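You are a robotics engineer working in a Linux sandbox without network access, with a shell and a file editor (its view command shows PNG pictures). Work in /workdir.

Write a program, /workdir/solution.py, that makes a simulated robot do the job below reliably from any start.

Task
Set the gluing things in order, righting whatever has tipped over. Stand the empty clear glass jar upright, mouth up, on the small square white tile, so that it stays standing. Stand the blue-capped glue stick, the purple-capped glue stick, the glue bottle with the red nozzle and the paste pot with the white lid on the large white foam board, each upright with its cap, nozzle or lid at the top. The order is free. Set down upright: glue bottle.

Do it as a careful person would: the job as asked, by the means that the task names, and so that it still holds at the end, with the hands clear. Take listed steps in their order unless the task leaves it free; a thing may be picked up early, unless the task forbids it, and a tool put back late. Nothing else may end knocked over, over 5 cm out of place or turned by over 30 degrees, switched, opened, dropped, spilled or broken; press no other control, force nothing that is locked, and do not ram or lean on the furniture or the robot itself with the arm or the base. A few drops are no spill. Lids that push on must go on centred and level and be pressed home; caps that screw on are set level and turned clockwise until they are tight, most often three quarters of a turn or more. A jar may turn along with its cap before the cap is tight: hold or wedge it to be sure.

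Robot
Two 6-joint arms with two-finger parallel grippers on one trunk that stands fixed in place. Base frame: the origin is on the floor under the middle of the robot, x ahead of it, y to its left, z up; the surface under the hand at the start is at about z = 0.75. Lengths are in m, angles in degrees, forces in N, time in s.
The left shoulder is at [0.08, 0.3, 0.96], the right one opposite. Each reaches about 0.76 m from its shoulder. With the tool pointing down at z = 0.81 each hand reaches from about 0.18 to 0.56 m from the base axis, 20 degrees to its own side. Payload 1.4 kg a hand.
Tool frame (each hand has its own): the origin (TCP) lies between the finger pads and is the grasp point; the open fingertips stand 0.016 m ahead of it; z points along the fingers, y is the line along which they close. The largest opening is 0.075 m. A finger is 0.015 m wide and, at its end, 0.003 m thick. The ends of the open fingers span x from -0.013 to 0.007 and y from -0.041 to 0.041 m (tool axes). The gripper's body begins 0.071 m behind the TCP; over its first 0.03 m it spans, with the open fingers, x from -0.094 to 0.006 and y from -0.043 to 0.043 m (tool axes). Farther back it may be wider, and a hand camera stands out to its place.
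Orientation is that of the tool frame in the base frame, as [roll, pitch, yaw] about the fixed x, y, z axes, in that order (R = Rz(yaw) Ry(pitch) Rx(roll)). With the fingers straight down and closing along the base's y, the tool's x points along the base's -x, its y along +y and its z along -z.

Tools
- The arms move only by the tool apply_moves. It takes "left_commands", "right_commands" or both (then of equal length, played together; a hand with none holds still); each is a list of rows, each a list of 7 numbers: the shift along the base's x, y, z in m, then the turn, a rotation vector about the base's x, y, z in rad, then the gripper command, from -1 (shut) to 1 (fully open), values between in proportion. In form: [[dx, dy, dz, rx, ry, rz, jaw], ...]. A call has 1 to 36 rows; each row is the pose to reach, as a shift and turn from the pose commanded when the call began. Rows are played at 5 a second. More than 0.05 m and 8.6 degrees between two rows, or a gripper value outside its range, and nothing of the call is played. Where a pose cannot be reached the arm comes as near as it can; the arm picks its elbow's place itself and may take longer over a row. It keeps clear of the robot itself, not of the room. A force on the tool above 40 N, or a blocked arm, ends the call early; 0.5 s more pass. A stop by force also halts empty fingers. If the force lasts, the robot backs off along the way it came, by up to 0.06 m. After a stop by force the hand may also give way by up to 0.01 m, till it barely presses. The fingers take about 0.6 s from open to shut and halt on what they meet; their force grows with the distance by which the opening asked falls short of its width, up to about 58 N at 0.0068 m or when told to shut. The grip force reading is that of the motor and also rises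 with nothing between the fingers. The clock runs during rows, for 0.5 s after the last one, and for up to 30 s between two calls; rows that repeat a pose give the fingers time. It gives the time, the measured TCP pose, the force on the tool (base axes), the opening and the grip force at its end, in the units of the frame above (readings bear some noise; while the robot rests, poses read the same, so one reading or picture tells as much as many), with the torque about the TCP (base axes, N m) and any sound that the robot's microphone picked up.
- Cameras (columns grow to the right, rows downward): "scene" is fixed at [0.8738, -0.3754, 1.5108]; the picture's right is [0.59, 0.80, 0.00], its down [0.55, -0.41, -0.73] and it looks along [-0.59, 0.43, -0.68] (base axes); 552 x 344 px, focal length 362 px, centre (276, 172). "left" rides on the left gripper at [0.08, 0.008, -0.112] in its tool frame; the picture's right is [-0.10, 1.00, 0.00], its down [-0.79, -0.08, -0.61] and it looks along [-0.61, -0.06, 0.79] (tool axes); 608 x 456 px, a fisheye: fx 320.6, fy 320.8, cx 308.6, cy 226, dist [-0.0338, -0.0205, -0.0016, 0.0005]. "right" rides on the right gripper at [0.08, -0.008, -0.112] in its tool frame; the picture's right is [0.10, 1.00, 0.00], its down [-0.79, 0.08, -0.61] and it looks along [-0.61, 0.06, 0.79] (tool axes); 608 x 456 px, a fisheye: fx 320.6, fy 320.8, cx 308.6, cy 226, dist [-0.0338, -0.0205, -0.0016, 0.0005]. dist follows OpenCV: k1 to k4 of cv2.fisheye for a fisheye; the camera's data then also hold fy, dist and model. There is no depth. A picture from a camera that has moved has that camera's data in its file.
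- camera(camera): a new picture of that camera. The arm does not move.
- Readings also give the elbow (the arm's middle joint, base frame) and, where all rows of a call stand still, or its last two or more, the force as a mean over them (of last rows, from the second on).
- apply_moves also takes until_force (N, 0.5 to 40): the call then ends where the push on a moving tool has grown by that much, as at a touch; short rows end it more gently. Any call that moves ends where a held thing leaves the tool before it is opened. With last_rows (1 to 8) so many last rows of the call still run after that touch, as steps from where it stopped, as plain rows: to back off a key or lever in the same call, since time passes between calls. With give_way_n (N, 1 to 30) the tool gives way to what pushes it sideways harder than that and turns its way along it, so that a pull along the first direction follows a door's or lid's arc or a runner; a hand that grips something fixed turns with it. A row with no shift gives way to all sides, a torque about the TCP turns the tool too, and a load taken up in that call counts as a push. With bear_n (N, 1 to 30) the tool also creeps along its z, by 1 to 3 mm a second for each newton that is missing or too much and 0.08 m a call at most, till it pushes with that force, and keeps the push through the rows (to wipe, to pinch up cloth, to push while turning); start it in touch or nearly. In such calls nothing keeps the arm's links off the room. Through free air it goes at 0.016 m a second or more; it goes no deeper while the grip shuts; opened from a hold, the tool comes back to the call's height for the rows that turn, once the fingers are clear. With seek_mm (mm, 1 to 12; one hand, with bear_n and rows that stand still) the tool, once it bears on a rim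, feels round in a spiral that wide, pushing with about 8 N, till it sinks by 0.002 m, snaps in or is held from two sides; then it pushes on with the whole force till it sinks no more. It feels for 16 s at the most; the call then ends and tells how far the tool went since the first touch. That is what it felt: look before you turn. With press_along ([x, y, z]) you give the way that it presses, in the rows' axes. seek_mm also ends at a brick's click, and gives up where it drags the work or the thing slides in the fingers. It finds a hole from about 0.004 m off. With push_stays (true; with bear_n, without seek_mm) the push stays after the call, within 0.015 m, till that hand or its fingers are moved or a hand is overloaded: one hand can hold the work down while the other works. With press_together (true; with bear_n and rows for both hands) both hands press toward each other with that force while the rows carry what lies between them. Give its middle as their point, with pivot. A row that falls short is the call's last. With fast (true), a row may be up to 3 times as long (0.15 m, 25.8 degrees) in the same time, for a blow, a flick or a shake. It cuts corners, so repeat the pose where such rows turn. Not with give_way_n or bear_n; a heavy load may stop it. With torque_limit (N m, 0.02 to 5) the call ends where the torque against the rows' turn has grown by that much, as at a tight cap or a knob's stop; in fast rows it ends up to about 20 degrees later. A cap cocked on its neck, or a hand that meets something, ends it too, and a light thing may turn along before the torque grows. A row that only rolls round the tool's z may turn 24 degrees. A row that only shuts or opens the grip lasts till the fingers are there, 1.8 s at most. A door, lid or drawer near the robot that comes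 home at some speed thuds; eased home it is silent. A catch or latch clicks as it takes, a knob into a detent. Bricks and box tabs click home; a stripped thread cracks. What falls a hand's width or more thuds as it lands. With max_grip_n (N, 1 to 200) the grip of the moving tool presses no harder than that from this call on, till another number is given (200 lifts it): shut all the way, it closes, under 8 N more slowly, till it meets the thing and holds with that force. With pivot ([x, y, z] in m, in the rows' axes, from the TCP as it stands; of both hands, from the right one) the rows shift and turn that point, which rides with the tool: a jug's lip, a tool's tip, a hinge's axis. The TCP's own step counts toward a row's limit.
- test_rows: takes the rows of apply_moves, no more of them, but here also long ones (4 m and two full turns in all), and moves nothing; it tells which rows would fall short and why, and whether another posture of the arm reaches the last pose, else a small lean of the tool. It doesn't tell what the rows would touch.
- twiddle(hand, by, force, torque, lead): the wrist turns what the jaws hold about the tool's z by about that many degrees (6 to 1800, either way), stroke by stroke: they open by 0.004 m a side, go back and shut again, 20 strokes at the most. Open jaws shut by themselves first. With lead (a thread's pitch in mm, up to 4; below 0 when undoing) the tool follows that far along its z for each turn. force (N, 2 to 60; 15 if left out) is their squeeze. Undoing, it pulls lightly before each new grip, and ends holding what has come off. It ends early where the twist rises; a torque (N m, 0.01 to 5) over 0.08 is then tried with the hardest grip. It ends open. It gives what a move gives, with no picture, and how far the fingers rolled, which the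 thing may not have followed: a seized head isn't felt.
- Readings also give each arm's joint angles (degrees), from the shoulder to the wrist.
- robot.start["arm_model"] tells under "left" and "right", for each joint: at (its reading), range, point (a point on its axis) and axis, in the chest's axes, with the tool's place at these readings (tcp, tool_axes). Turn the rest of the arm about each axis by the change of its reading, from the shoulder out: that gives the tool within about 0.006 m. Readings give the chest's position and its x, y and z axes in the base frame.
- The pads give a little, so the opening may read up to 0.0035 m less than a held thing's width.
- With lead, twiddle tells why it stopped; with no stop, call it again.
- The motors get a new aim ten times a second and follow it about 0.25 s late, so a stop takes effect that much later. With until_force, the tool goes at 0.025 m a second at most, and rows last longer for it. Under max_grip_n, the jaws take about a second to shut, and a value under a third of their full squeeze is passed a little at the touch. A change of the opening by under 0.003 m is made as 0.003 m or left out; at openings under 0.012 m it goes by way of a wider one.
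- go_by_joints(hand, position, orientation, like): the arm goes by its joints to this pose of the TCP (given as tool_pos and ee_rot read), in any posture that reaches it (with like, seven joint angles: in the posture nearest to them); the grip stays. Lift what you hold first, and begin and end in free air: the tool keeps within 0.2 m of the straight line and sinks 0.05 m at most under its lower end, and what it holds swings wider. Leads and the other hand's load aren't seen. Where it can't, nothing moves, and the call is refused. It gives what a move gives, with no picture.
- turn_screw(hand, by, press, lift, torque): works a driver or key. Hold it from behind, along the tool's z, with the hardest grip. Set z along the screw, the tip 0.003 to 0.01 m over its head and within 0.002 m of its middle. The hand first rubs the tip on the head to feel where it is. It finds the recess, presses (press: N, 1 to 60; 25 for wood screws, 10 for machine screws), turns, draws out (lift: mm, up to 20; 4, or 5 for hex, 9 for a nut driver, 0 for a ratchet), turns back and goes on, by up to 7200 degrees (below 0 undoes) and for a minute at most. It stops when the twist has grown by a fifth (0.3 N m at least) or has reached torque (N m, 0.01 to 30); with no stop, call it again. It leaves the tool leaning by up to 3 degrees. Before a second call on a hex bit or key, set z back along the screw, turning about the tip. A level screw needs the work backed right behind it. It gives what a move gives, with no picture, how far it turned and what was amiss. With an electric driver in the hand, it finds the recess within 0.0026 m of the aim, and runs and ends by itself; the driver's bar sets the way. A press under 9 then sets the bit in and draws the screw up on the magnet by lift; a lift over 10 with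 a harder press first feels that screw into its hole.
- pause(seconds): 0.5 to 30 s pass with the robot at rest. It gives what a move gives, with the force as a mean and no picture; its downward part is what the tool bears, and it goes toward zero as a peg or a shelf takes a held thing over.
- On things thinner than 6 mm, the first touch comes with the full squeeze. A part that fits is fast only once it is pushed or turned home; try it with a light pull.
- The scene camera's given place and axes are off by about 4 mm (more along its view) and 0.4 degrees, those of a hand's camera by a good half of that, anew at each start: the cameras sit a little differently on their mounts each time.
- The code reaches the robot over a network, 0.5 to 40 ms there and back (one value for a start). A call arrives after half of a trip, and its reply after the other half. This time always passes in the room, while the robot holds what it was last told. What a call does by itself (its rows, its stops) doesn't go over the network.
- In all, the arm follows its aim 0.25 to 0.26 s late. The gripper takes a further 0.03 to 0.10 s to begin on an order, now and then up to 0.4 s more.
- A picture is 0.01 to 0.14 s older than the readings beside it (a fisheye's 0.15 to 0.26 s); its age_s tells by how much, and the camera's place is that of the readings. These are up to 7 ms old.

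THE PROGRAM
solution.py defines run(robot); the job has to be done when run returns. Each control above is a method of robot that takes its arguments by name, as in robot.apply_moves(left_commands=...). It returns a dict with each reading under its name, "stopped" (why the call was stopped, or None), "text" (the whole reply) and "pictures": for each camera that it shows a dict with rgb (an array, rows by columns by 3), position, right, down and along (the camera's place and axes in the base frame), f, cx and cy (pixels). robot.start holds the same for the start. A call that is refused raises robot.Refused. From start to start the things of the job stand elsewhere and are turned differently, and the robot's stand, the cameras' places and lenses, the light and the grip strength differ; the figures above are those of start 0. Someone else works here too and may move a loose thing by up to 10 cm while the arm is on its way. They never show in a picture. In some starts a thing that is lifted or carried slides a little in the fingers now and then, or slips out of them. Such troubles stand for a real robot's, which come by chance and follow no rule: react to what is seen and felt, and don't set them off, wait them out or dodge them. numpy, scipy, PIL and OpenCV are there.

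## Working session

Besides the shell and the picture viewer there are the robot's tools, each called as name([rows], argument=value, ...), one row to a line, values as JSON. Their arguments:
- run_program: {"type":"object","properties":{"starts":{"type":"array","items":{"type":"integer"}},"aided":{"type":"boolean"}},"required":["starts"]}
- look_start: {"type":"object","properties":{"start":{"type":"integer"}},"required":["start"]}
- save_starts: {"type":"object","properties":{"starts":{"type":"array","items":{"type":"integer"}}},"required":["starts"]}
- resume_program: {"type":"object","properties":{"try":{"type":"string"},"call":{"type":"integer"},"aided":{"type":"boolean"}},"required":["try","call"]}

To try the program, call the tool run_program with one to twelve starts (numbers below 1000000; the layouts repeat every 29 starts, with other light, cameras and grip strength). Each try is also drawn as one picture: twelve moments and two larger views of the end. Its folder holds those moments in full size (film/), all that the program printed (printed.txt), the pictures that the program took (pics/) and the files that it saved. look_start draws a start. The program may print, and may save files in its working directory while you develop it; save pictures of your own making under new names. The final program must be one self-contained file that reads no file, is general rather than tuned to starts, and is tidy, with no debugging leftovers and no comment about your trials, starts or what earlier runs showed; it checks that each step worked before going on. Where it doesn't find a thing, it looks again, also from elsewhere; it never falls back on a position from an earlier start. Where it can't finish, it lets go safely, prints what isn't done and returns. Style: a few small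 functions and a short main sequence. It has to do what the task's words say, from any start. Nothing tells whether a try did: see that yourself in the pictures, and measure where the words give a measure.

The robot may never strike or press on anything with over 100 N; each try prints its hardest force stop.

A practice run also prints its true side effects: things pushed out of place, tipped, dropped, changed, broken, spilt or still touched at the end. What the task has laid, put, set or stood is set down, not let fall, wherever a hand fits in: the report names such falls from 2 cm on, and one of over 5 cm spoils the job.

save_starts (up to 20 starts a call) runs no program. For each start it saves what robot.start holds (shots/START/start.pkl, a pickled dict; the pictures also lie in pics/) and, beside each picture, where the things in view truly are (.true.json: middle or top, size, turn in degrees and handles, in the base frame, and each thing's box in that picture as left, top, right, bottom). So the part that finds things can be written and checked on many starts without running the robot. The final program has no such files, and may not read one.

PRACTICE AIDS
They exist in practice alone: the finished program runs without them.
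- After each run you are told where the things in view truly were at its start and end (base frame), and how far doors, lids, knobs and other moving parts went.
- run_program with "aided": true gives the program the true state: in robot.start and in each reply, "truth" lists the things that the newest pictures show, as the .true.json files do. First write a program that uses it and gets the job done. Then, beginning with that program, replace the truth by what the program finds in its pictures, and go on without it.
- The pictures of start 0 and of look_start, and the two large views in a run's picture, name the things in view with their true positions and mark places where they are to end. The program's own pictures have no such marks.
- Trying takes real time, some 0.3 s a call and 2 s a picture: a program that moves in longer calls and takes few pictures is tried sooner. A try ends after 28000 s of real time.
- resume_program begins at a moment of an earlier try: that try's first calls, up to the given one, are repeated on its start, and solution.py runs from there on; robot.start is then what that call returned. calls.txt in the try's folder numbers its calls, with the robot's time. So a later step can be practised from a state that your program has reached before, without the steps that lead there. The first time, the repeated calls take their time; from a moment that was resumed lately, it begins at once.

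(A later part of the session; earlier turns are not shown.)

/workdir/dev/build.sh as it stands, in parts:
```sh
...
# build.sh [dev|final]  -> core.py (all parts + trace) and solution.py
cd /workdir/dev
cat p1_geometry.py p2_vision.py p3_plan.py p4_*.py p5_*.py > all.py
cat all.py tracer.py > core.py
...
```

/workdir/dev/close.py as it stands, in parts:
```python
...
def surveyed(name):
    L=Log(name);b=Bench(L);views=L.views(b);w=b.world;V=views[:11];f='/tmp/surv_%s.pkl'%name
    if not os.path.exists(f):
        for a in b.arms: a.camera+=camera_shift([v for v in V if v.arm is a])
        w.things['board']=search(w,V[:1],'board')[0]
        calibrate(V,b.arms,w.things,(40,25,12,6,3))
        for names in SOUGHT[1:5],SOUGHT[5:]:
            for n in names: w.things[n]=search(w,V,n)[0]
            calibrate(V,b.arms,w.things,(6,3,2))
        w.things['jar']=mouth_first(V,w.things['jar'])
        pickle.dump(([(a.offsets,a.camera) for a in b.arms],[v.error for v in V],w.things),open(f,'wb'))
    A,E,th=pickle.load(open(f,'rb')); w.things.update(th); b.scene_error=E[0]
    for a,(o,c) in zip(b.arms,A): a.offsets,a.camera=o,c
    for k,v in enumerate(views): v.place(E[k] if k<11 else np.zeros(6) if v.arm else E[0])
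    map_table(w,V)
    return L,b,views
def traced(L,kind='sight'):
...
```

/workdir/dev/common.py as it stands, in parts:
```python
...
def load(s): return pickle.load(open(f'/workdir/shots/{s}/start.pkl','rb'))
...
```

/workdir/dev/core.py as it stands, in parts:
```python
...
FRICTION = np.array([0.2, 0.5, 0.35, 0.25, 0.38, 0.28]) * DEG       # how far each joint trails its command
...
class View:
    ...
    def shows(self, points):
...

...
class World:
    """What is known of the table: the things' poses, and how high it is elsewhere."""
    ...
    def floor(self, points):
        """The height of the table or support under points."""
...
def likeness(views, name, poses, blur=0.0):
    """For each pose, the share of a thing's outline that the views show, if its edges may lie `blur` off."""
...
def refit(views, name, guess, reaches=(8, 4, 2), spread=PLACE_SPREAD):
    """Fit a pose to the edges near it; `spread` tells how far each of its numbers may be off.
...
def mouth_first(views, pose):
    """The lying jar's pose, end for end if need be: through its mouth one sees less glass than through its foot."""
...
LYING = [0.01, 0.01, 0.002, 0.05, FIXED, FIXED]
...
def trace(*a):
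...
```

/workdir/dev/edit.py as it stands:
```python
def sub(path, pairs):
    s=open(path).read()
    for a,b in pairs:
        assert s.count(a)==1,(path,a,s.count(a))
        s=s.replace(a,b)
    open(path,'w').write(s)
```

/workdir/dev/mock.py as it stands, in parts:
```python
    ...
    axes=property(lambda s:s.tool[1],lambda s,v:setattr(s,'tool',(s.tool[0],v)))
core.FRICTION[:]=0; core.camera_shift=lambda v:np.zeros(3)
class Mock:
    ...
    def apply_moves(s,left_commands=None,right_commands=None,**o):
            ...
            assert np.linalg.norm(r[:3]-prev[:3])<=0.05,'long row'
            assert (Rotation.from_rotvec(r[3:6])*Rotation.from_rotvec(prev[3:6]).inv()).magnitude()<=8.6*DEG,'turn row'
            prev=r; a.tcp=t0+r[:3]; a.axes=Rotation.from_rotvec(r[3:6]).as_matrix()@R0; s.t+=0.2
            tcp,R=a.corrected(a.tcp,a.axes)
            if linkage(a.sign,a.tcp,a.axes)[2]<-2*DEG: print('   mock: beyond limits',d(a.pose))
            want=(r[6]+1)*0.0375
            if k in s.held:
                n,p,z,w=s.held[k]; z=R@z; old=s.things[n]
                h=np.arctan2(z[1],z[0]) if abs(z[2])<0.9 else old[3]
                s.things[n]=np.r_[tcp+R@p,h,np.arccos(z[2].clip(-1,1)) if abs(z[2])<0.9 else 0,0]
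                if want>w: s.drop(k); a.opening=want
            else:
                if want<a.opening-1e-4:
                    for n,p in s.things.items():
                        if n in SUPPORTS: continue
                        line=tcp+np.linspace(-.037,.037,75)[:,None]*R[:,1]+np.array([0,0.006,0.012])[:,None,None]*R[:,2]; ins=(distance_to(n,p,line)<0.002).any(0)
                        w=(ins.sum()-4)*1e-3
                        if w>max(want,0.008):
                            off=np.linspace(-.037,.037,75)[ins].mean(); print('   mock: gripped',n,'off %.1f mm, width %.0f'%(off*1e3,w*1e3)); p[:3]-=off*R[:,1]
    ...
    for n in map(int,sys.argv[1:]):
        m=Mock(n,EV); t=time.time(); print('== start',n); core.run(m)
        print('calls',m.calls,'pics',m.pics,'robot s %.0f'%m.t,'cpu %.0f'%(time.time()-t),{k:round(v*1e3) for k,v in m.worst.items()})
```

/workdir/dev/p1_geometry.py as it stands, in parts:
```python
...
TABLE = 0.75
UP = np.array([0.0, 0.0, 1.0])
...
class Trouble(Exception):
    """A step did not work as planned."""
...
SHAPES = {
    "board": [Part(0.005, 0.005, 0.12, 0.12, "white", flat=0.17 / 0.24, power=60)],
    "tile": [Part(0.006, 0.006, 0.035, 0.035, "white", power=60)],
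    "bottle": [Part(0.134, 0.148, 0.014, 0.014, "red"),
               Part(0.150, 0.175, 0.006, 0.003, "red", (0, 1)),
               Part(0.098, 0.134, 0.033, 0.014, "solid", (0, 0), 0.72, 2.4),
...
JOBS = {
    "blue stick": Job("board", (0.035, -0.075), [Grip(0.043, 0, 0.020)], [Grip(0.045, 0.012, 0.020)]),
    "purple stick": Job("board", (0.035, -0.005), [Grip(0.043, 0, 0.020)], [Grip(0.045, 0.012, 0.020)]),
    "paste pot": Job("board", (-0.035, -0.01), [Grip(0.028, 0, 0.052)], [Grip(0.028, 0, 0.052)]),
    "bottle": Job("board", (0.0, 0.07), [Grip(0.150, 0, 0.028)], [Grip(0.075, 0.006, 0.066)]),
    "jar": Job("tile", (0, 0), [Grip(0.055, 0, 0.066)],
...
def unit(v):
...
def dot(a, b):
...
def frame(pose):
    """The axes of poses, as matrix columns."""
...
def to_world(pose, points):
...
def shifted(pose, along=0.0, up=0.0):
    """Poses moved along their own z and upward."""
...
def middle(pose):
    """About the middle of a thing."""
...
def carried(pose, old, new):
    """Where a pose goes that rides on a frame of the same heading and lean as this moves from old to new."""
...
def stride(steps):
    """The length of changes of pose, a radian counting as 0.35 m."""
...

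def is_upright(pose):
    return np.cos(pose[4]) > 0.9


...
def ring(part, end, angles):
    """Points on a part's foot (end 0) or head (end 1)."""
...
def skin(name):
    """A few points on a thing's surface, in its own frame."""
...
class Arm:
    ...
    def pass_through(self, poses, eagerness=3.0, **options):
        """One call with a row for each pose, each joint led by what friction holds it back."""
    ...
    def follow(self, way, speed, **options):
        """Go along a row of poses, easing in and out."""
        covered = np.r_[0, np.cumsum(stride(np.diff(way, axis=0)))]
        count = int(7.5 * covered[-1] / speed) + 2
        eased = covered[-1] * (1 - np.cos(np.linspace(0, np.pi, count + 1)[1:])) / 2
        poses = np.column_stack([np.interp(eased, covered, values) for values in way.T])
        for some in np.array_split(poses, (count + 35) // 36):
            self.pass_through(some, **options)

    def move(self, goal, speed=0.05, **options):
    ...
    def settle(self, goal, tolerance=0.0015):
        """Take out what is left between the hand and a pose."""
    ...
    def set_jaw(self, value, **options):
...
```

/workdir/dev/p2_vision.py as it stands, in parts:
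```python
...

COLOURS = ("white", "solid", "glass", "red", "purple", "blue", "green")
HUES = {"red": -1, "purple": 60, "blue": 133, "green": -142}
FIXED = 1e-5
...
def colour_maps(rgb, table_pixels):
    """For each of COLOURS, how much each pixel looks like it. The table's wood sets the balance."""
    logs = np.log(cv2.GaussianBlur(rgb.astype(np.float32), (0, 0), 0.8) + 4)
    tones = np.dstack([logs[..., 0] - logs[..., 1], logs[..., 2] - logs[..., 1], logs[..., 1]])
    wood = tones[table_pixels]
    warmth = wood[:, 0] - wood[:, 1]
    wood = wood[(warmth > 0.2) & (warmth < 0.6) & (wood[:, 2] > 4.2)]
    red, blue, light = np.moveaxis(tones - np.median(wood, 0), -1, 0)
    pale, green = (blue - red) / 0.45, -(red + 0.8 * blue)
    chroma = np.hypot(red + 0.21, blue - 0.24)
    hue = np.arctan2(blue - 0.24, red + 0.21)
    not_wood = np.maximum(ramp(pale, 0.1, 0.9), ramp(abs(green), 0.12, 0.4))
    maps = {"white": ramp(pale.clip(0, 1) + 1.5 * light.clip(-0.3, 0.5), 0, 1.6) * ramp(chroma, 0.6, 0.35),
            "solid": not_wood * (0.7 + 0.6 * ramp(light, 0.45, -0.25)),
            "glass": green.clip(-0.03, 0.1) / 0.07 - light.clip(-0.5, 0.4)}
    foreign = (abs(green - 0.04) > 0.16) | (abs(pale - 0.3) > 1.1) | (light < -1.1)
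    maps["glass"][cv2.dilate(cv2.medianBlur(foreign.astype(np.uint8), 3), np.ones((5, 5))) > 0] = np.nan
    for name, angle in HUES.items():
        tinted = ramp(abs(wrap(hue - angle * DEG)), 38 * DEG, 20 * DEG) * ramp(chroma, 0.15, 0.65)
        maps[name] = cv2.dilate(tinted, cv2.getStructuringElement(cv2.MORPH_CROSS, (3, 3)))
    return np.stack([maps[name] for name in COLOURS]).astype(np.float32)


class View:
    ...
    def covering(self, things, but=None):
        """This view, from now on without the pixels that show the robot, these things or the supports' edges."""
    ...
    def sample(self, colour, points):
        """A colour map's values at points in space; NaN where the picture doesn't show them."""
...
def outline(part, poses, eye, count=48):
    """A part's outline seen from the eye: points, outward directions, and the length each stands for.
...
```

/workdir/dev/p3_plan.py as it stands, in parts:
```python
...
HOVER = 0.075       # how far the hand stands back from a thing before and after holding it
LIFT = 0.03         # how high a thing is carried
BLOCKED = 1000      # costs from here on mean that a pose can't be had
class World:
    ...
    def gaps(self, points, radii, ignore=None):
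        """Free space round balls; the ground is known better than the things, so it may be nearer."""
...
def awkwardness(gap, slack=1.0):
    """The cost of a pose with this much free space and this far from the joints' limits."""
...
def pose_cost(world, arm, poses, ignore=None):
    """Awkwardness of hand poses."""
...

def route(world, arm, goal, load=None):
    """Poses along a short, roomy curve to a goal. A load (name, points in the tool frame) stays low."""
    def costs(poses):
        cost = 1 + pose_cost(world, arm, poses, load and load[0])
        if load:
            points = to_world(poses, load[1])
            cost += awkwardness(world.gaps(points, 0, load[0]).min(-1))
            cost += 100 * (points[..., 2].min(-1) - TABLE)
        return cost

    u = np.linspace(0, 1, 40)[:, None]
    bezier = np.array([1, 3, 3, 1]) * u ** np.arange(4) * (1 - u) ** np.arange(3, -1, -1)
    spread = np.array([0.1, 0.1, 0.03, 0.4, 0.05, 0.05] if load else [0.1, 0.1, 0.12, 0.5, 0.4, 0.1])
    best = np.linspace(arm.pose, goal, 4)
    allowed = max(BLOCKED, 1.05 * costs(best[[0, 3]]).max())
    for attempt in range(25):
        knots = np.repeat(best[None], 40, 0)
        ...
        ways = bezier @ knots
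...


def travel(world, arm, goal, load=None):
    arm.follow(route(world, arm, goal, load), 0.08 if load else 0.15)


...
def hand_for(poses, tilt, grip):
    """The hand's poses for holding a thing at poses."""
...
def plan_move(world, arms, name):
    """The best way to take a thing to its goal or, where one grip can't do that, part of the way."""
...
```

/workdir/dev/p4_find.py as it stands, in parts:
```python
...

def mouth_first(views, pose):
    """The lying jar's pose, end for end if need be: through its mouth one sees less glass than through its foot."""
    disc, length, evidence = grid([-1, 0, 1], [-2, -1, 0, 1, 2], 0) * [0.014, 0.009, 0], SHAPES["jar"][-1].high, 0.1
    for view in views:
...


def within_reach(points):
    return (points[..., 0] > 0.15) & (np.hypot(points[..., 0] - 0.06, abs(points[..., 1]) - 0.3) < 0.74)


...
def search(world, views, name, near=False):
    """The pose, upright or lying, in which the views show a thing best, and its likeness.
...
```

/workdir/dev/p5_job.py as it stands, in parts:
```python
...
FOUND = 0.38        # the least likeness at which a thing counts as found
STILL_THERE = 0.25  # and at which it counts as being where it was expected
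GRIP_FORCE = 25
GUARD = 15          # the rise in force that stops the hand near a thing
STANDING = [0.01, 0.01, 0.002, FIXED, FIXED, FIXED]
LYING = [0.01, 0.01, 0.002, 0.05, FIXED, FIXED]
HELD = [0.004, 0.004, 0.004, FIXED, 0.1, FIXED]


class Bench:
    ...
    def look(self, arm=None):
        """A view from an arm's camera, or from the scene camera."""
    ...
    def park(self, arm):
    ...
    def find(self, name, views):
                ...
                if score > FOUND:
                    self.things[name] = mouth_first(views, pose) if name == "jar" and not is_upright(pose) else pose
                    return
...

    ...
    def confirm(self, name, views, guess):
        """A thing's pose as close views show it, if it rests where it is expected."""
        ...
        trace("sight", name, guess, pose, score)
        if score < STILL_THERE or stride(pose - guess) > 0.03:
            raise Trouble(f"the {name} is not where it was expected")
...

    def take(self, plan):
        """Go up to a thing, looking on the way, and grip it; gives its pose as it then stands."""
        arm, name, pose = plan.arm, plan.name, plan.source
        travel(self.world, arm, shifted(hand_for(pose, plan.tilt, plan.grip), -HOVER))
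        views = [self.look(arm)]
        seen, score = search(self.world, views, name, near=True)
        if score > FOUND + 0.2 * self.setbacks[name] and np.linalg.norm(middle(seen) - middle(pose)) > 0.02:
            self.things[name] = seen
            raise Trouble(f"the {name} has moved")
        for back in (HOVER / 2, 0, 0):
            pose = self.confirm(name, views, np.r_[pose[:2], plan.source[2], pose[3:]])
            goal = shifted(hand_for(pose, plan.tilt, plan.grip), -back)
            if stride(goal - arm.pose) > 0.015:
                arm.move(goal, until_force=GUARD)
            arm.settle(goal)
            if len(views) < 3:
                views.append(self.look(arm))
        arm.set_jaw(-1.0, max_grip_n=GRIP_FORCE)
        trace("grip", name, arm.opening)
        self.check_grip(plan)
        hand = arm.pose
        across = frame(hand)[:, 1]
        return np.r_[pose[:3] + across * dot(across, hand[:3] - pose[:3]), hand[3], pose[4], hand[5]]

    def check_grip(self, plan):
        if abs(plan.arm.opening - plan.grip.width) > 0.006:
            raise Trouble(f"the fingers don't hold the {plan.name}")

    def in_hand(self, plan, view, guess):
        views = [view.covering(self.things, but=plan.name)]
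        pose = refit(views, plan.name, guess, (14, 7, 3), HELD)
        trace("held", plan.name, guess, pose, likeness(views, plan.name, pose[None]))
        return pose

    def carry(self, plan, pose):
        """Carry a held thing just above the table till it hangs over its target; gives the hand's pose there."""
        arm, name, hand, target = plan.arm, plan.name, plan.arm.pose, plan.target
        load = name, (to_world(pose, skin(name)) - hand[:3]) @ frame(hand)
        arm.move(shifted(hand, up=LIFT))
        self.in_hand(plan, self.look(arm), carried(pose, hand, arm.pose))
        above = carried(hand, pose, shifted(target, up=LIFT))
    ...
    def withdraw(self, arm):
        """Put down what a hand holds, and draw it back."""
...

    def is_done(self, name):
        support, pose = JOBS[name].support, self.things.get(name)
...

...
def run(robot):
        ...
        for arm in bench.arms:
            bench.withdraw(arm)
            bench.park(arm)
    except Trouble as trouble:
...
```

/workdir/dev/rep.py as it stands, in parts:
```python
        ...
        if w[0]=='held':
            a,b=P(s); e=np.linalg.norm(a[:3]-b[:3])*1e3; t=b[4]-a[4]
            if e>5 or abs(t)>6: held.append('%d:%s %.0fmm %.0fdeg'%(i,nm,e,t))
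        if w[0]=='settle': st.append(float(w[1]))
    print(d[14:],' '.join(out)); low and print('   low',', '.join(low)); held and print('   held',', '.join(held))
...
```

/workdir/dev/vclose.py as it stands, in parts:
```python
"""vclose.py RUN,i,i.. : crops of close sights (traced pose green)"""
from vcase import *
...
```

```bash
cd /workdir/dev; cp p5_job.py old/p5_job_c4.py; cat > /tmp/e.py <<'E'
import sys; sys.path.insert(0,'/workdir/dev')
from edit import sub
sub('p2_vision.py',[
('COLOURS = ("white", "solid", "glass", "red", "purple", "blue", "green")','COLOURS = ("white", "solid", "glass", "red", "purple", "blue", "green", "detail")'),
('''            "glass": green.clip(-0.03, 0.1) / 0.07 - light.clip(-0.5, 0.4)}
''','''            "glass": green.clip(-0.03, 0.1) / 0.07 - light.clip(-0.5, 0.4),
            "detail": np.tanh((logs - cv2.GaussianBlur(logs, (0, 0), 3)).mean(2) / 0.03)}
'''),
])
sub('p1_geometry.py',[
('''def is_upright(pose):''','''def progress(way):
    """How far along a row of poses each of them lies."""
    return np.r_[0, np.cumsum(stride(np.diff(way, axis=0)))]


def is_upright(pose):'''),
('''        covered = np.r_[0, np.cumsum(stride(np.diff(way, axis=0)))]
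''','''        covered = progress(way)
'''),
])
sub('p3_plan.py',[
('LIFT = 0.03 ','LIFT = 0.04 '),
('cost += 100 * (points[..., 2].min(-1) - TABLE)','cost += 100 * abs(points[..., 2].min(-1) - TABLE - LIFT)'),
('''def travel(world, arm, goal, load=None):
    arm.follow(route(world, arm, goal, load), 0.08 if load else 0.15)
''','''def travel(world, arm, goal):
    arm.follow(route(world, arm, goal), 0.15)
'''),
('''def route(world, arm, goal, load=None):
    """Poses along a short, roomy curve to a goal. A load (name, points in the tool frame) stays low."""
    def costs(poses):
        cost = 1 + pose_cost(world, arm, poses, load and load[0])
        if load:
            points = to_world(poses, load[1])
            cost += awkwardness(world.gaps(points, 0, load[0]).min(-1))
''','''def route(world, arm, goal, load=None):
    """Poses along a short, roomy curve to a goal. The thing named as the hand's load stays low."""
    held = load and (to_world(world.things[load], skin(load)) - arm.pose[:3]) @ frame(arm.pose)

    def costs(poses):
        cost = 1 + pose_cost(world, arm, poses, load)
        if load:
            points = to_world(poses, held)
            cost += awkwardness(world.gaps(points, 0, load).min(-1))
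'''),
])
sub('p4_find.py',[
('''def within_reach(points):''','''def features(name, pose, eye):
    """Points at which a thing keeps its looks whatever lies behind it: its near side or, of glass, the outline."""
    points, angles = [], np.linspace(0, 2 * np.pi, 48, endpoint=False)
    for part in SHAPES[name]:
        if part.colour == "glass":
            edge, outward, lengths = outline(part, pose[None], eye, 128)
            points += [(edge + outward * offset)[lengths != 0] for offset in np.linspace(-0.004, 0.003, 10)]
        else:
            rings = np.linspace(ring(part, 0, angles), ring(part, 1, angles), int((part.high - part.low) * 500) + 1)
            points.append(to_world(pose, rings[dot((eye - pose[:3]) @ frame(pose) - rings, rings * [1, 1, 0]) > 0]))
    return np.vstack(points)


def slide(name, pose, before, after):
    """How far a held thing, at a pose in one view, has sunk in the fingers by the next, and how well that fits."""
    points, drops = features(name, pose, before.eye), np.arange(45) / 1000
    then = before.covering({}).sample("detail", points)
    points = after.eye + (points[np.isfinite(then)] - before.eye) @ before.axes @ after.axes.T
    now = after.covering({}).sample("detail", points - drops[:, None, None] * UP)
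    match = unit(np.nan_to_num(now)) @ unit(then[np.isfinite(then)]) + 0.1 * (drops == 0)
    trace("slide", name, drops[match.argmax()] * 1e3, match.max(), match[0] - 0.1, match[5:].max())
    return drops[match.argmax()], match.max()


def within_reach(points):'''),
])
s=open('p5_job.py').read()
a=s.index('    def take(self, plan):'); b=s.index('    def is_done(self')
s=s[:a]+'''    def take(self, plan):
        """Go up to a thing, looking on the way, and grip it."""
        arm, name, pose, views = plan.arm, plan.name, plan.source, []
        travel(self.world, arm, shifted(hand_for(pose, plan.tilt, plan.grip), -HOVER))
        seen, score = search(self.world, [self.look(arm)], name, near=True)
        if score > FOUND + 0.2 * self.setbacks[name] and np.linalg.norm(middle(seen) - middle(pose)) > 0.02:
            self.things[name] = seen
            raise Trouble(f"the {name} has moved")
        for back in (HOVER / 2, 0, 0):
            views.append(self.look(arm))
            pose = self.confirm(name, views, np.r_[pose[:2], plan.source[2], pose[3:]])
            goal = shifted(hand_for(pose, plan.tilt, plan.grip), -back)
            if stride(goal - arm.pose) > 0.015:
                arm.move(goal, until_force=GUARD)
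            arm.settle(goal)
        arm.set_jaw(-1.0, max_grip_n=GRIP_FORCE)
        trace("grip", name, arm.opening)
        hand, across = arm.pose, frame(arm.pose)[:, 1]
        self.things[name] = np.r_[pose[:3] + across * dot(across, hand[:3] - pose[:3]), hand[3], pose[4], hand[5]]

    def convey(self, plan, way):
        """Move the hand along a way, and with it the thing that it holds."""
        hand = plan.arm.pose
        try:
            plan.arm.follow(way, 0.08)
            plan.arm.settle(way[-1])
        finally:
            self.things[plan.name] = carried(self.things[plan.name], hand, plan.arm.pose)

    def hand_over(self, plan, target):
        """The hand's pose at which the thing in it hangs over a target."""
        return carried(plan.arm.pose, self.things[plan.name], shifted(target, up=LIFT))

    def carry(self, plan, target):
        """Take a held thing to hang over a target, in stages, after each making up for any slide in the fingers."""
        arm, name, view = plan.arm, plan.name, self.look(plan.arm)
        for _ in range(16):
            if abs(arm.opening - plan.grip.width) > 0.006:
                raise Trouble(f"the fingers don't hold the {name} well")
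            pose, goal = self.things[name], self.hand_over(plan, target)
            if stride(goal - arm.pose) < 0.015:
                return view
            lack = TABLE + LIFT - to_world(pose, skin(name))[:, 2].min()
            way = np.array([arm.pose, shifted(arm.pose, up=lack)]) if lack > 0.012 else route(self.world, arm, goal, name)
            self.convey(plan, way[progress(way) <= progress(way)[-1] / np.ceil(progress(way)[-1] / STAGE)])
            earlier, view = view, self.look(arm)
            drop, match = slide(name, pose, earlier, view)
            if match < UNCHANGED - 0.07 * self.setbacks[name]:
                raise Trouble(f"the {name} has shifted in the fingers")
            self.things[name] = shifted(self.things[name], up=-drop)
            trace("held", name, self.things[name], arm.opening * 1e3)
        raise Trouble(f"the {name} does not get to its place")

    def aim(self, plan, view):
        """The plan's target, corrected by a close view of the support."""
        if not plan.final:
            return plan.target
        support = JOBS[plan.name].support
        target = carried(plan.target, self.things[support], self.confirm(support, [view], self.things[support]))
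        return np.r_[target[:2], plan.target[2:]]

    def set_down(self, arm, above):
        """Lower the hand from a pose, at last in small steps, till the thing in it stands, and let go."""
        goal, stalled = shifted(above, up=-LIFT), 0
        try:
            arm.settle(above)
            arm.move(shifted(goal, up=0.01), 0.03, until_force=GUARD)
            while stalled < 2 and arm.pose[2] > goal[2] - 0.03:
                height = arm.pose[2]
                arm.pass_through([np.r_[goal[:2], height - 0.003, goal[3:]]] * 2)
                stalled = stalled + 1 if height - arm.pose[2] < 0.001 else 0
                trace("lower", (arm.pose - goal)[:3] * 1e3)
        except Trouble as touch:
            print(f"Letting go early, since {touch}")
        self.let_go(arm)

    def let_go(self, arm):
        arm.set_jaw(1.0)
        arm.move(shifted(arm.pose, -HOVER, 0.005))

    def put_back(self, plan):
        """Set what the hand still holds down where it came from, or else where it hangs, and draw the hand back."""
        if not plan.arm.holding:
            return self.let_go(plan.arm)
        try:
            self.convey(plan, route(self.world, plan.arm, self.hand_over(plan, plan.source), plan.name))
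        finally:
            self.things[plan.name] = shifted(self.things[plan.name], up=-LIFT)
            self.set_down(plan.arm, plan.arm.pose)

    def transfer(self, name):
        """Move a thing to its goal, or to where it can be gripped better."""
        plan = plan_move(self.world, self.arms, name)
        trace("plan", plan.name, plan.arm.side, plan.cost, hand_for(plan.source, plan.tilt, plan.grip), hand_for(plan.target, plan.tilt, plan.grip))
        if plan.cost >= BLOCKED:
            raise Trouble(f"no hand can get at the {name}")
        self.park(self.arms[1 - self.arms.index(plan.arm)])
        try:
            self.take(plan)
            above = self.hand_over(plan, self.aim(plan, self.carry(plan, plan.target)))
        except Trouble:
            self.put_back(plan)
            raise
        self.things[name] = plan.target
        self.set_down(plan.arm, above)
        seen = self.confirm(name, [self.look(plan.arm)], plan.target)
        if not plan.final:
            self.things[name] = np.r_[seen[:2], plan.target[2], seen[3:]]

'''+s[b:]
open('p5_job.py','w').write(s)
sub('p5_job.py',[
('HELD = [0.004, 0.004, 0.004, FIXED, 0.1, FIXED]\n',''),
('GRIP_FORCE = 25\n','UNCHANGED = 0.2     # the least match of a held thing with its last picture\nSTAGE = 0.35        # the longest way that a thing is carried without a look at it\nGRIP_FORCE = 25\n'),
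('if score < STILL_THERE or','if score < STILL_THERE - 0.06 * self.setbacks.get(name, 0) or'),
('''            bench.withdraw(arm)
''',''),
])
E
python /tmp/e.py; ./build.sh; python mock.py 1 2>&1 | grep -v 'settle\|lower\|search\|sight' | cut -c1-150 | head -70
```

```text
== start 1
mouth 0.718
plan blue stick right 1.982 (0.5739 -0.1447 0.7930 h30.0 t150.0 l0) (0.4610 -0.1807 0.7980 h-15.0 t150.0 l0)
   mock: gripped blue stick off 0.5 mm, width 20
grip blue stick 0.02
slide blue stick 0 1.1 1 0.3721
held blue stick (0.5746 -0.1418 0.7900 h30.0 t0.0 l-0) 20
slide blue stick 0 0.6395 0.5395 0.4647
held blue stick (0.4610 -0.1807 0.7950 h-15.0 t-0.0 l-0) 20
   mock: released blue stick (0.466 -0.185 0.726 h0 t0 l0) low -29.3 mm
plan purple stick right 2.545 (0.5933 -0.0557 0.7930 h15.0 t145.0 l0) (0.4607 -0.1107 0.7980 h-60.0 t145.0 l0)
   mock: gripped purple stick off 0.5 mm, width 20
grip purple stick 0.02
slide purple stick 0 1.1 1 0.4136
held purple stick (0.5936 -0.0511 0.7900 h15.0 t-0.0 l-0) 20
slide purple stick 0 0.88 0.78 0.2536
held purple stick (0.5216 -0.0645 0.7907 h-20.7 t0.8 l2) 20
slide purple stick 5 0.07379 -0.09637 0.07379
   mock: released purple stick (0.600 -0.066 0.722 h0 t0 l0) low -28.0 mm
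Looking again, since the purple stick has shifted in the fingers.
TROUBLE the purple stick has shifted in the fingers
mouth 0.2071
plan paste pot left 3.993 (0.4345 0.0906 0.7780 h-75.0 t135.0 l0) (0.3895 -0.1172 0.7830 h-75.0 t135.0 l0)
   mock: gripped paste pot off 0.5 mm, width 52
grip paste pot 0.052
slide paste pot 0 0.5175 0.4175 0.07423
held paste pot (0.4332 0.0893 0.7890 h-75.0 t-0.0 l0) 52
slide paste pot 0 0.1043 0.004295 0.09615
   mock: released paste pot (0.441 0.090 0.720 h0 t0 l0) low -29.4 mm
Looking again, since the paste pot has shifted in the fingers.
TROUBLE the paste pot has shifted in the fingers
mouth 0.2181
plan bottle right 2.441 (0.5516 0.0805 0.9000 h77.4 t120.0 l0) (0.4252 -0.0398 0.9050 h60.0 t120.0 l0)
   mock: gripped bottle off 0.0 mm, width 27
grip bottle 0.027
slide bottle 0 1.073 0.9733 0.6502
held bottle (0.5530 0.0862 0.7880 h77.4 t0.0 l-0) 27
slide bottle 0 0.9977 0.8977 0.579
held bottle (0.4252 -0.0398 0.7950 h60.0 t0.0 l-0) 27
   mock: released bottle (0.557 0.076 0.720 h258 t0 l0) low -28.2 mm
Looking again, since the board is not where it was expected.
TROUBLE the board is not where it was expected
mouth -0.2912
plan jar left 12.66 (0.5755 0.3079 0.7830 h0.8 t155.0 l0) (0.5703 0.3926 0.7830 h-15.0 t155.0 l0)
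Looking again, since the jar is not where it was expected.
TROUBLE the jar is not where it was expected
mouth 1.342
plan purple stick right 2.468 (0.5901 -0.0626 0.7930 h15.0 t150.0 l0) (0.4624 -0.1069 0.7980 h75.0 t150.0 l0)
   mock: gripped purple stick off 0.5 mm, width 20
grip purple stick 0.02
slide purple stick 0 1.1 1 0.3839
held purple stick (0.6014 -0.0592 0.7900 h15.0 t-0.0 l-0) 20
slide purple stick 0 1.025 0.9251 0.2973
held purple stick (0.5214 -0.0856 0.7903 h44.1 t1.6 l-2) 20
slide purple stick 27 0.11 -0.6201 0.11
   mock: released purple stick (0.589 -0.070 0.715 h0 t0 l0) low -35.4 mm
Looking again, since the purple stick has shifted in the fingers.
TROUBLE the purple stick has shifted in the fingers
mouth 1.121
plan paste pot left 3.993 (0.4352 0.0914 0.7780 h-75.0 t135.0 l0) (0.3893 -0.1174 0.7830 h-75.0 t135.0 l0)
   mock: gripped paste pot off 0.5 mm, width 52
grip paste pot 0.052
slide paste pot 0 0.5449 0.4449 0.08075
held paste pot (0.4336 0.0903 0.7890 h-75.0 t-0.0 l0) 52
slide paste pot 0 0.1083 0.008277 0.1011
   mock: released paste pot (0.442 0.091 0.719 h0 t0 l0) low -30.1 mm
Looking again, since the paste pot has shifted in the fingers.
TROUBLE the paste pot has shifted in the fingers
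mouth 1.444
plan bottle right 2.412 (0.5503 0.0752 0.9000 h77.4 t120.0 l0) (0.4251 -0.0396 0.9050 h60.0 t120.0 l0)
```

```bash
cd /workdir/dev; cat > /tmp/e.py <<'E'
import sys; sys.path.insert(0,'/workdir/dev')
from edit import sub
sub('mock.py',[
('core.FRICTION[:]=0;','core.slide=lambda *a:(0,1)\ncore.FRICTION[:]=0;'),
('''                h=np.arctan2(z[1],z[0]) if abs(z[2])<0.9 else old[3]
''','''                h=np.arctan2(z[1],z[0]) if abs(z[2])<0.9 else np.arctan2(R[1,1],R[0,1])-np.pi/2
'''),
('''                if want>w: s.drop(k)''','''                W=World(); W.things=s.things; q=s.things[n]; sink=W.floor(q[None,:3])[0]-to_world(q,skin(n))[:,2].min()
                if sink>0: q[2]+=sink; a.tcp=a.tcp+sink*UP
                if want>w: s.drop(k)'''),
])
E
python /tmp/e.py; python mock.py 1 2>&1 | grep -v 'settle\|lower\|search\|sight' | cut -c1-150 | head -50
```

```text
== start 1
mouth 0.718
plan blue stick right 1.982 (0.5739 -0.1447 0.7930 h30.0 t150.0 l0) (0.4610 -0.1807 0.7980 h-15.0 t150.0 l0)
   mock: gripped blue stick off 0.5 mm, width 20
grip blue stick 0.02
held blue stick (0.5746 -0.1418 0.7900 h30.0 t0.0 l-0) 20
held blue stick (0.4610 -0.1807 0.7950 h-15.0 t-0.0 l-0) 20
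   mock: released blue stick (0.465 -0.185 0.755 h-15 t0 l0) low 0.0 mm
plan purple stick right 2.545 (0.5933 -0.0557 0.7930 h15.0 t145.0 l0) (0.4607 -0.1107 0.7980 h-60.0 t145.0 l0)
   mock: gripped purple stick off 0.5 mm, width 20
grip purple stick 0.02
held purple stick (0.5936 -0.0511 0.7900 h15.0 t-0.0 l-0) 20
held purple stick (0.5216 -0.0645 0.7907 h-20.7 t0.8 l2) 20
held purple stick (0.4607 -0.1107 0.7950 h-60.0 t-0.0 l0) 20
   mock: released purple stick (0.466 -0.115 0.755 h-60 t0 l0) low 0.0 mm
plan paste pot right 4.061 (0.4352 0.0919 0.7780 h0.0 t140.0 l0) (0.3907 -0.1160 0.7830 h-15.0 t140.0 l0)
   mock: gripped paste pot off 0.5 mm, width 52
grip paste pot 0.052
held paste pot (0.4312 0.0954 0.7890 h-0.0 t-0.0 l-0) 52
held paste pot (0.3907 -0.1160 0.7950 h-15.0 t-0.0 l-0) 52
   mock: released paste pot (0.396 -0.120 0.754 h-15 t0 l0) low 0.0 mm
plan bottle right 2.422 (0.5511 0.0850 0.9000 h76.1 t120.0 l0) (0.4254 -0.0358 0.9050 h60.0 t120.0 l0)
   mock: gripped bottle off 0.0 mm, width 27
grip bottle 0.027
held bottle (0.5493 0.0911 0.7880 h76.1 t0.0 l-0) 27
held bottle (0.4254 -0.0358 0.7950 h60.0 t0.0 l-0) 27
   mock: released bottle (0.560 0.076 0.748 h76 t0 l0) low 0.0 mm
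Looking again, since the board is not where it was expected.
TROUBLE the board is not where it was expected
mouth -0.3275
plan jar left 10.31 (0.5751 0.3091 0.7830 h0.9 t155.0 l0) (0.5703 0.3926 0.7830 h-15.0 t155.0 l0)
Looking again, since the jar is not where it was expected.
TROUBLE the jar is not where it was expected
mouth 1.337
plan bottle right 2.343 (0.5516 0.0769 0.9000 h74.5 t125.0 l0) (0.4227 -0.0379 0.9050 h60.0 t125.0 l0)
   mock: gripped bottle off 0.0 mm, width 27
grip bottle 0.027
held bottle (0.5571 0.0824 0.7880 h74.5 t0.0 l-0) 27
held bottle (0.4227 -0.0379 0.7950 h60.0 t0.0 l-0) 27
   mock: released bottle (0.554 0.071 0.748 h74 t0 l0) low 0.0 mm
Looking again, since the board is not where it was expected.
TROUBLE the board is not where it was expected
mouth -0.03905
plan jar left 10.32 (0.5764 0.3088 0.7830 h1.0 t155.0 l0) (0.5703 0.3926 0.7830 h-15.0 t155.0 l0)
Looking again, since the jar is not where it was expected.
TROUBLE the jar is not where it was expected
mouth 1.337
plan bottle right 2.189 (0.5464 0.0716 0.9000 h73.2 t125.0 l0) (0.4230 -0.0376 0.9050 h60.0 t125.0 l0)
   mock: gripped bottle off 0.5 mm, width 26
grip bottle 0.026
```

```bash
cd /workdir/dev; timeout 100 python mock.py 1 2>&1 | grep 'sight board\|sight jar' | cut -c1-150 | head -8; grep -h 'sight board\|sight tile' ../runs/011_start*/trace.txt | awk '{printf "%s:%s ",$3,$NF}'
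```

```text
sight board (0.4257 -0.1058 0.7500 h0.2 t-0.0 l-0) (0.4254 -0.1027 0.7491 h0.0 t-0.0 l-0) 0.9128
sight board (0.4257 -0.1058 0.7500 h0.2 t-0.0 l-0) (0.4269 -0.1025 0.7481 h0.2 t-0.0 l-0) 0.9629
sight board (0.4257 -0.1058 0.7500 h0.2 t-0.0 l-0) (0.4253 -0.1039 0.7477 h0.0 t-0.0 l-0) 0.977
sight board (0.4257 -0.1058 0.7500 h0.2 t-0.0 l-0) (0.4257 -0.1058 0.7500 h0.2 t-0.0 l-0) 0
sight jar (0.6251 0.3098 0.7830 h0.9 t-90.0 l0) (0.6266 0.3082 0.7860 h0.9 t-90.0 l0) 0.4579
sight jar (0.6266 0.3082 0.7830 h0.9 t-90.0 l0) (0.6281 0.3084 0.7848 h1.1 t-90.0 l0) 0.2949
sight jar (0.6281 0.3084 0.7830 h1.1 t-90.0 l0) (0.6292 0.3080 0.7835 h0.8 t-90.0 l0) 0.145
sight board (0.4227 -0.1079 0.7500 h0.0 t-0.0 l-0) (0.4227 -0.1079 0.7500 h0.0 t-0.0 l-0) 0
board:0.9612 board:0.9631 board:0.924 board:0.7675 tile:0.9045 tile:0.9529 board:0.8632 board:0.955 board:0.9099 board:0.7541 tile:0.9377 board:0.8854 board:0.8907 board:0.9594 board:0.9074 tile:0.883 board:0.9165 board:0.9555 board:0.977 tile:0.9545 board:0.7623 
```

```bash
cd /workdir/dev; cat > /tmp/v.py <<'E'
import sys; sys.path.insert(0,'/workdir/dev')
from sets import *
for run in ['009_start2','010_start0','010_start5','011_start1','011_start3','011_start4','011_start6']:
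    L,b,views=surveyed(run); V=lambda i:[v for v in views if v.i<=i and v.arm][-1]; o=[]
    out=[]; core.TRACE_TO=out.append
    mouth_first([v.covering(b.things,but='jar') for v in views[:11]],b.things['jar']); o.append('survey '+out[-1][6:])
    for i,n,P in traced(L):
        if n!='jar' or is_upright(P[1]) or len(P)<2: continue
        v=V(i).covering(b.things,but='jar'); p=P[1]
        mouth_first([v],p); e=float(out[-1][6:])-0.1
        f=shifted(p,0.088)-[0,0,0,0,np.pi,0]; f=refit([v],'jar',f,(7,3),LYING); p=refit([v],'jar',p,(7,3),LYING); s=likeness([v],'jar',np.array([p,f]))
        o.append('%d: e%.1f %.2f/%.2f'%(i,e,*s))
    print(run,' | '.join(o))
E
python /tmp/v.py
```

```text
009_start2 survey 1.521 | 242: e0.3 0.76/0.61 | 245: e0.2 0.70/0.39 | 248: e0.5 0.63/0.17 | 263: e0.3 0.57/0.60 | 280: e0.3 0.67/0.64 | 283: e-0.0 0.50/0.61 | 287: e0.2 0.54/0.53 | 291: e-0.1 0.68/0.48
010_start0 survey 2.673 | 209: e0.4 0.74/0.46 | 213: e0.5 0.74/0.36 | 220: e0.3 0.56/0.56 | 225: e0.3 0.67/0.46 | 236: e0.0 0.73/0.57 | 248: e0.0 0.73/0.64 | 256: e0.0 0.87/0.57 | 264: e0.0 0.91/0.52 | 270: e0.0 0.89/0.45 | 278: e0.0 0.92/0.45
010_start5 survey 0.6187 | 197: e-0.2 0.09/0.04 | 228: e0.0 0.90/0.59
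011_start1 survey 0.8069 | 183: e0.0 0.71/0.46 | 187: e0.0 0.41/0.41 | 194: e0.2 0.59/0.36 | 215: e0.3 0.57/0.46 | 218: e0.2 0.52/0.57 | 221: e0.1 0.56/0.58 | 224: e0.0 0.70/0.57
011_start3 survey 1.606 | 178: e0.4 0.78/0.46 | 183: e0.4 0.77/0.55 | 187: e0.4 0.66/0.40 | 213: e0.5 0.82/0.52 | 219: e0.3 0.64/0.70 | 223: e0.3 0.68/0.70 | 227: e0.0 0.74/0.62
011_start4 survey 1.197 | 180: e0.1 0.79/0.55 | 184: e0.1 0.71/0.52 | 191: e0.2 0.60/0.33 | 213: e0.3 0.75/0.57 | 216: e0.2 0.64/0.57 | 220: e0.1 0.61/0.63 | 226: e0.0 0.76/0.56
011_start6 survey 2.557 | 190: e0.4 0.64/0.47 | 193: e0.3 0.74/0.47 | 197: e0.4 0.49/0.50 | 224: e0.4 0.76/0.63 | 227: e0.2 0.50/0.49 | 231: e0.3 0.42/0.43 | 234: e0.0 0.51/0.26
```

```bash
cd /workdir/dev; cat > /tmp/e.py <<'E'
import sys; sys.path.insert(0,'/workdir/dev')
from edit import sub
sub('p4_find.py',[
('''def mouth_first(views, pose):
    """The lying jar's pose, end for end if need be: through its mouth one sees less glass than through its foot."""
''','''def mouth_first(views, name, pose):
    """A pose, for the lying jar end for end if need be: through its mouth one sees less glass than through its foot."""
    if name != "jar" or is_upright(pose):
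        return pose
'''),
])
sub('p5_job.py',[
('mouth_first(views, pose) if name == "jar" and not is_upright(pose) else pose','mouth_first(views, name, pose)'),
('''        arm.set_jaw(-1.0, max''','''        if not self.setbacks[name] and mouth_first(views, name, pose) is not pose:
            raise Trouble(f"the {name} seems to lie the other way round")
        arm.set_jaw(-1.0, max'''),
('''        if not plan.final:
            return plan.target
        support = JOBS[plan.name].support
        target = carried(plan.target, self.things[support], self.confirm(support, [view], self.things[support]))
''','''        support = JOBS[plan.name].support
        pose = self.things[support]
        if not plan.final or view.covering(self.things, but=support).shows(to_world(pose, skin(support))).mean() < 0.15:
            return plan.target
        target = carried(plan.target, pose, self.confirm(support, [view], pose))
'''),
])
sub('close.py',[("mouth_first(V,w.things['jar'])","mouth_first(V,'jar',w.things['jar'])")])
sub('mock.py',[("core.slide=","core.mouth_first=lambda v,n,p:p if n!='jar' or is_upright(p) or frame(p)[:,2]@frame(MOCK[0].things['jar'])[:,2]>0 else shifted(p,0.088)-[0,0,0,0,np.pi,0]\nMOCK=[0]\ncore.slide="),
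("m=Mock(n,EV);","m=MOCK[0]=Mock(n,EV);")])
sub('rep.py',[('''            a,b=P(s); e=np.linalg.norm(a[:3]-b[:3])*1e3; t=b[4]-a[4]
            if e>5 or abs(t)>6: held.append('%d:%s %.0fmm %.0fdeg'%(i,nm,e,t))
''','''            pass
        if w[0]=='slide' and (float(w[-4])>0 or float(w[-3])<0.4): held.append('%d:%s %smm %.2f/%.2f'%(i,nm,w[-4],float(w[-3]),float(w[-2])))
''')])
E
python /tmp/e.py; ./build.sh dev; timeout 200 python mock.py 1 2>&1 | grep -v 'settle\|lower\|search\|sight\|grip' | cut -c1-150 | tail -22
```

```text
plan paste pot right 4.061 (0.4352 0.0919 0.7780 h0.0 t140.0 l0) (0.3907 -0.1160 0.7830 h-15.0 t140.0 l0)
held paste pot (0.4312 0.0954 0.7890 h-0.0 t-0.0 l-0) 52
held paste pot (0.3907 -0.1160 0.7950 h-15.0 t-0.0 l-0) 52
   mock: released paste pot (0.396 -0.120 0.754 h-15 t0 l0) low 0.0 mm
plan bottle right 2.422 (0.5511 0.0850 0.9000 h76.1 t120.0 l0) (0.4254 -0.0358 0.9050 h60.0 t120.0 l0)
held bottle (0.5493 0.0911 0.7880 h76.1 t0.0 l-0) 27
held bottle (0.4254 -0.0358 0.7950 h60.0 t0.0 l-0) 27
   mock: released bottle (0.433 -0.042 0.753 h59 t0 l0) low 0.0 mm
plan jar left 11.6 (0.5897 0.3097 0.7830 h1.0 t155.0 l0) (0.4274 0.3997 0.7830 h105.0 t155.0 l0)
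held jar (0.5430 0.3084 0.8230 h1.2 t90.0 l-0) 66
held jar (0.5223 0.3625 0.8233 h35.2 t90.3 l0) 66
held jar (0.4925 0.3772 0.8234 h70.5 t90.3 l-0) 66
held jar (0.4404 0.3514 0.8230 h105.0 t90.0 l0) 66
   mock: released jar (0.444 0.353 0.784 h105 t90 l0) low 0.0 mm
plan jar left 4.182 (0.4280 0.3991 0.7830 h104.9 t215.0 l0) (0.4100 0.2059 0.8060 h30.0 t125.0 l0)
held jar (0.4413 0.3491 0.8230 h104.9 t90.0 l0) 66
held jar (0.3237 0.2766 0.8190 h87.9 t61.6 l-1) 66
held jar (0.3483 0.2521 0.8067 h57.0 t33.2 l1) 66
held jar (0.4100 0.2059 0.7960 h30.0 t-0.0 l-0) 66
   mock: released jar (0.412 0.203 0.755 h30 t0 l0) low 0.0 mm
All things stand in their places.
calls 221 pics 73 robot s 478 cpu 49 {'jar': 1, 'bottle': 20, 'paste pot': 8, 'paint pot': 27, 'blue stick': 17, 'purple stick': 17, 'table': 13}
```

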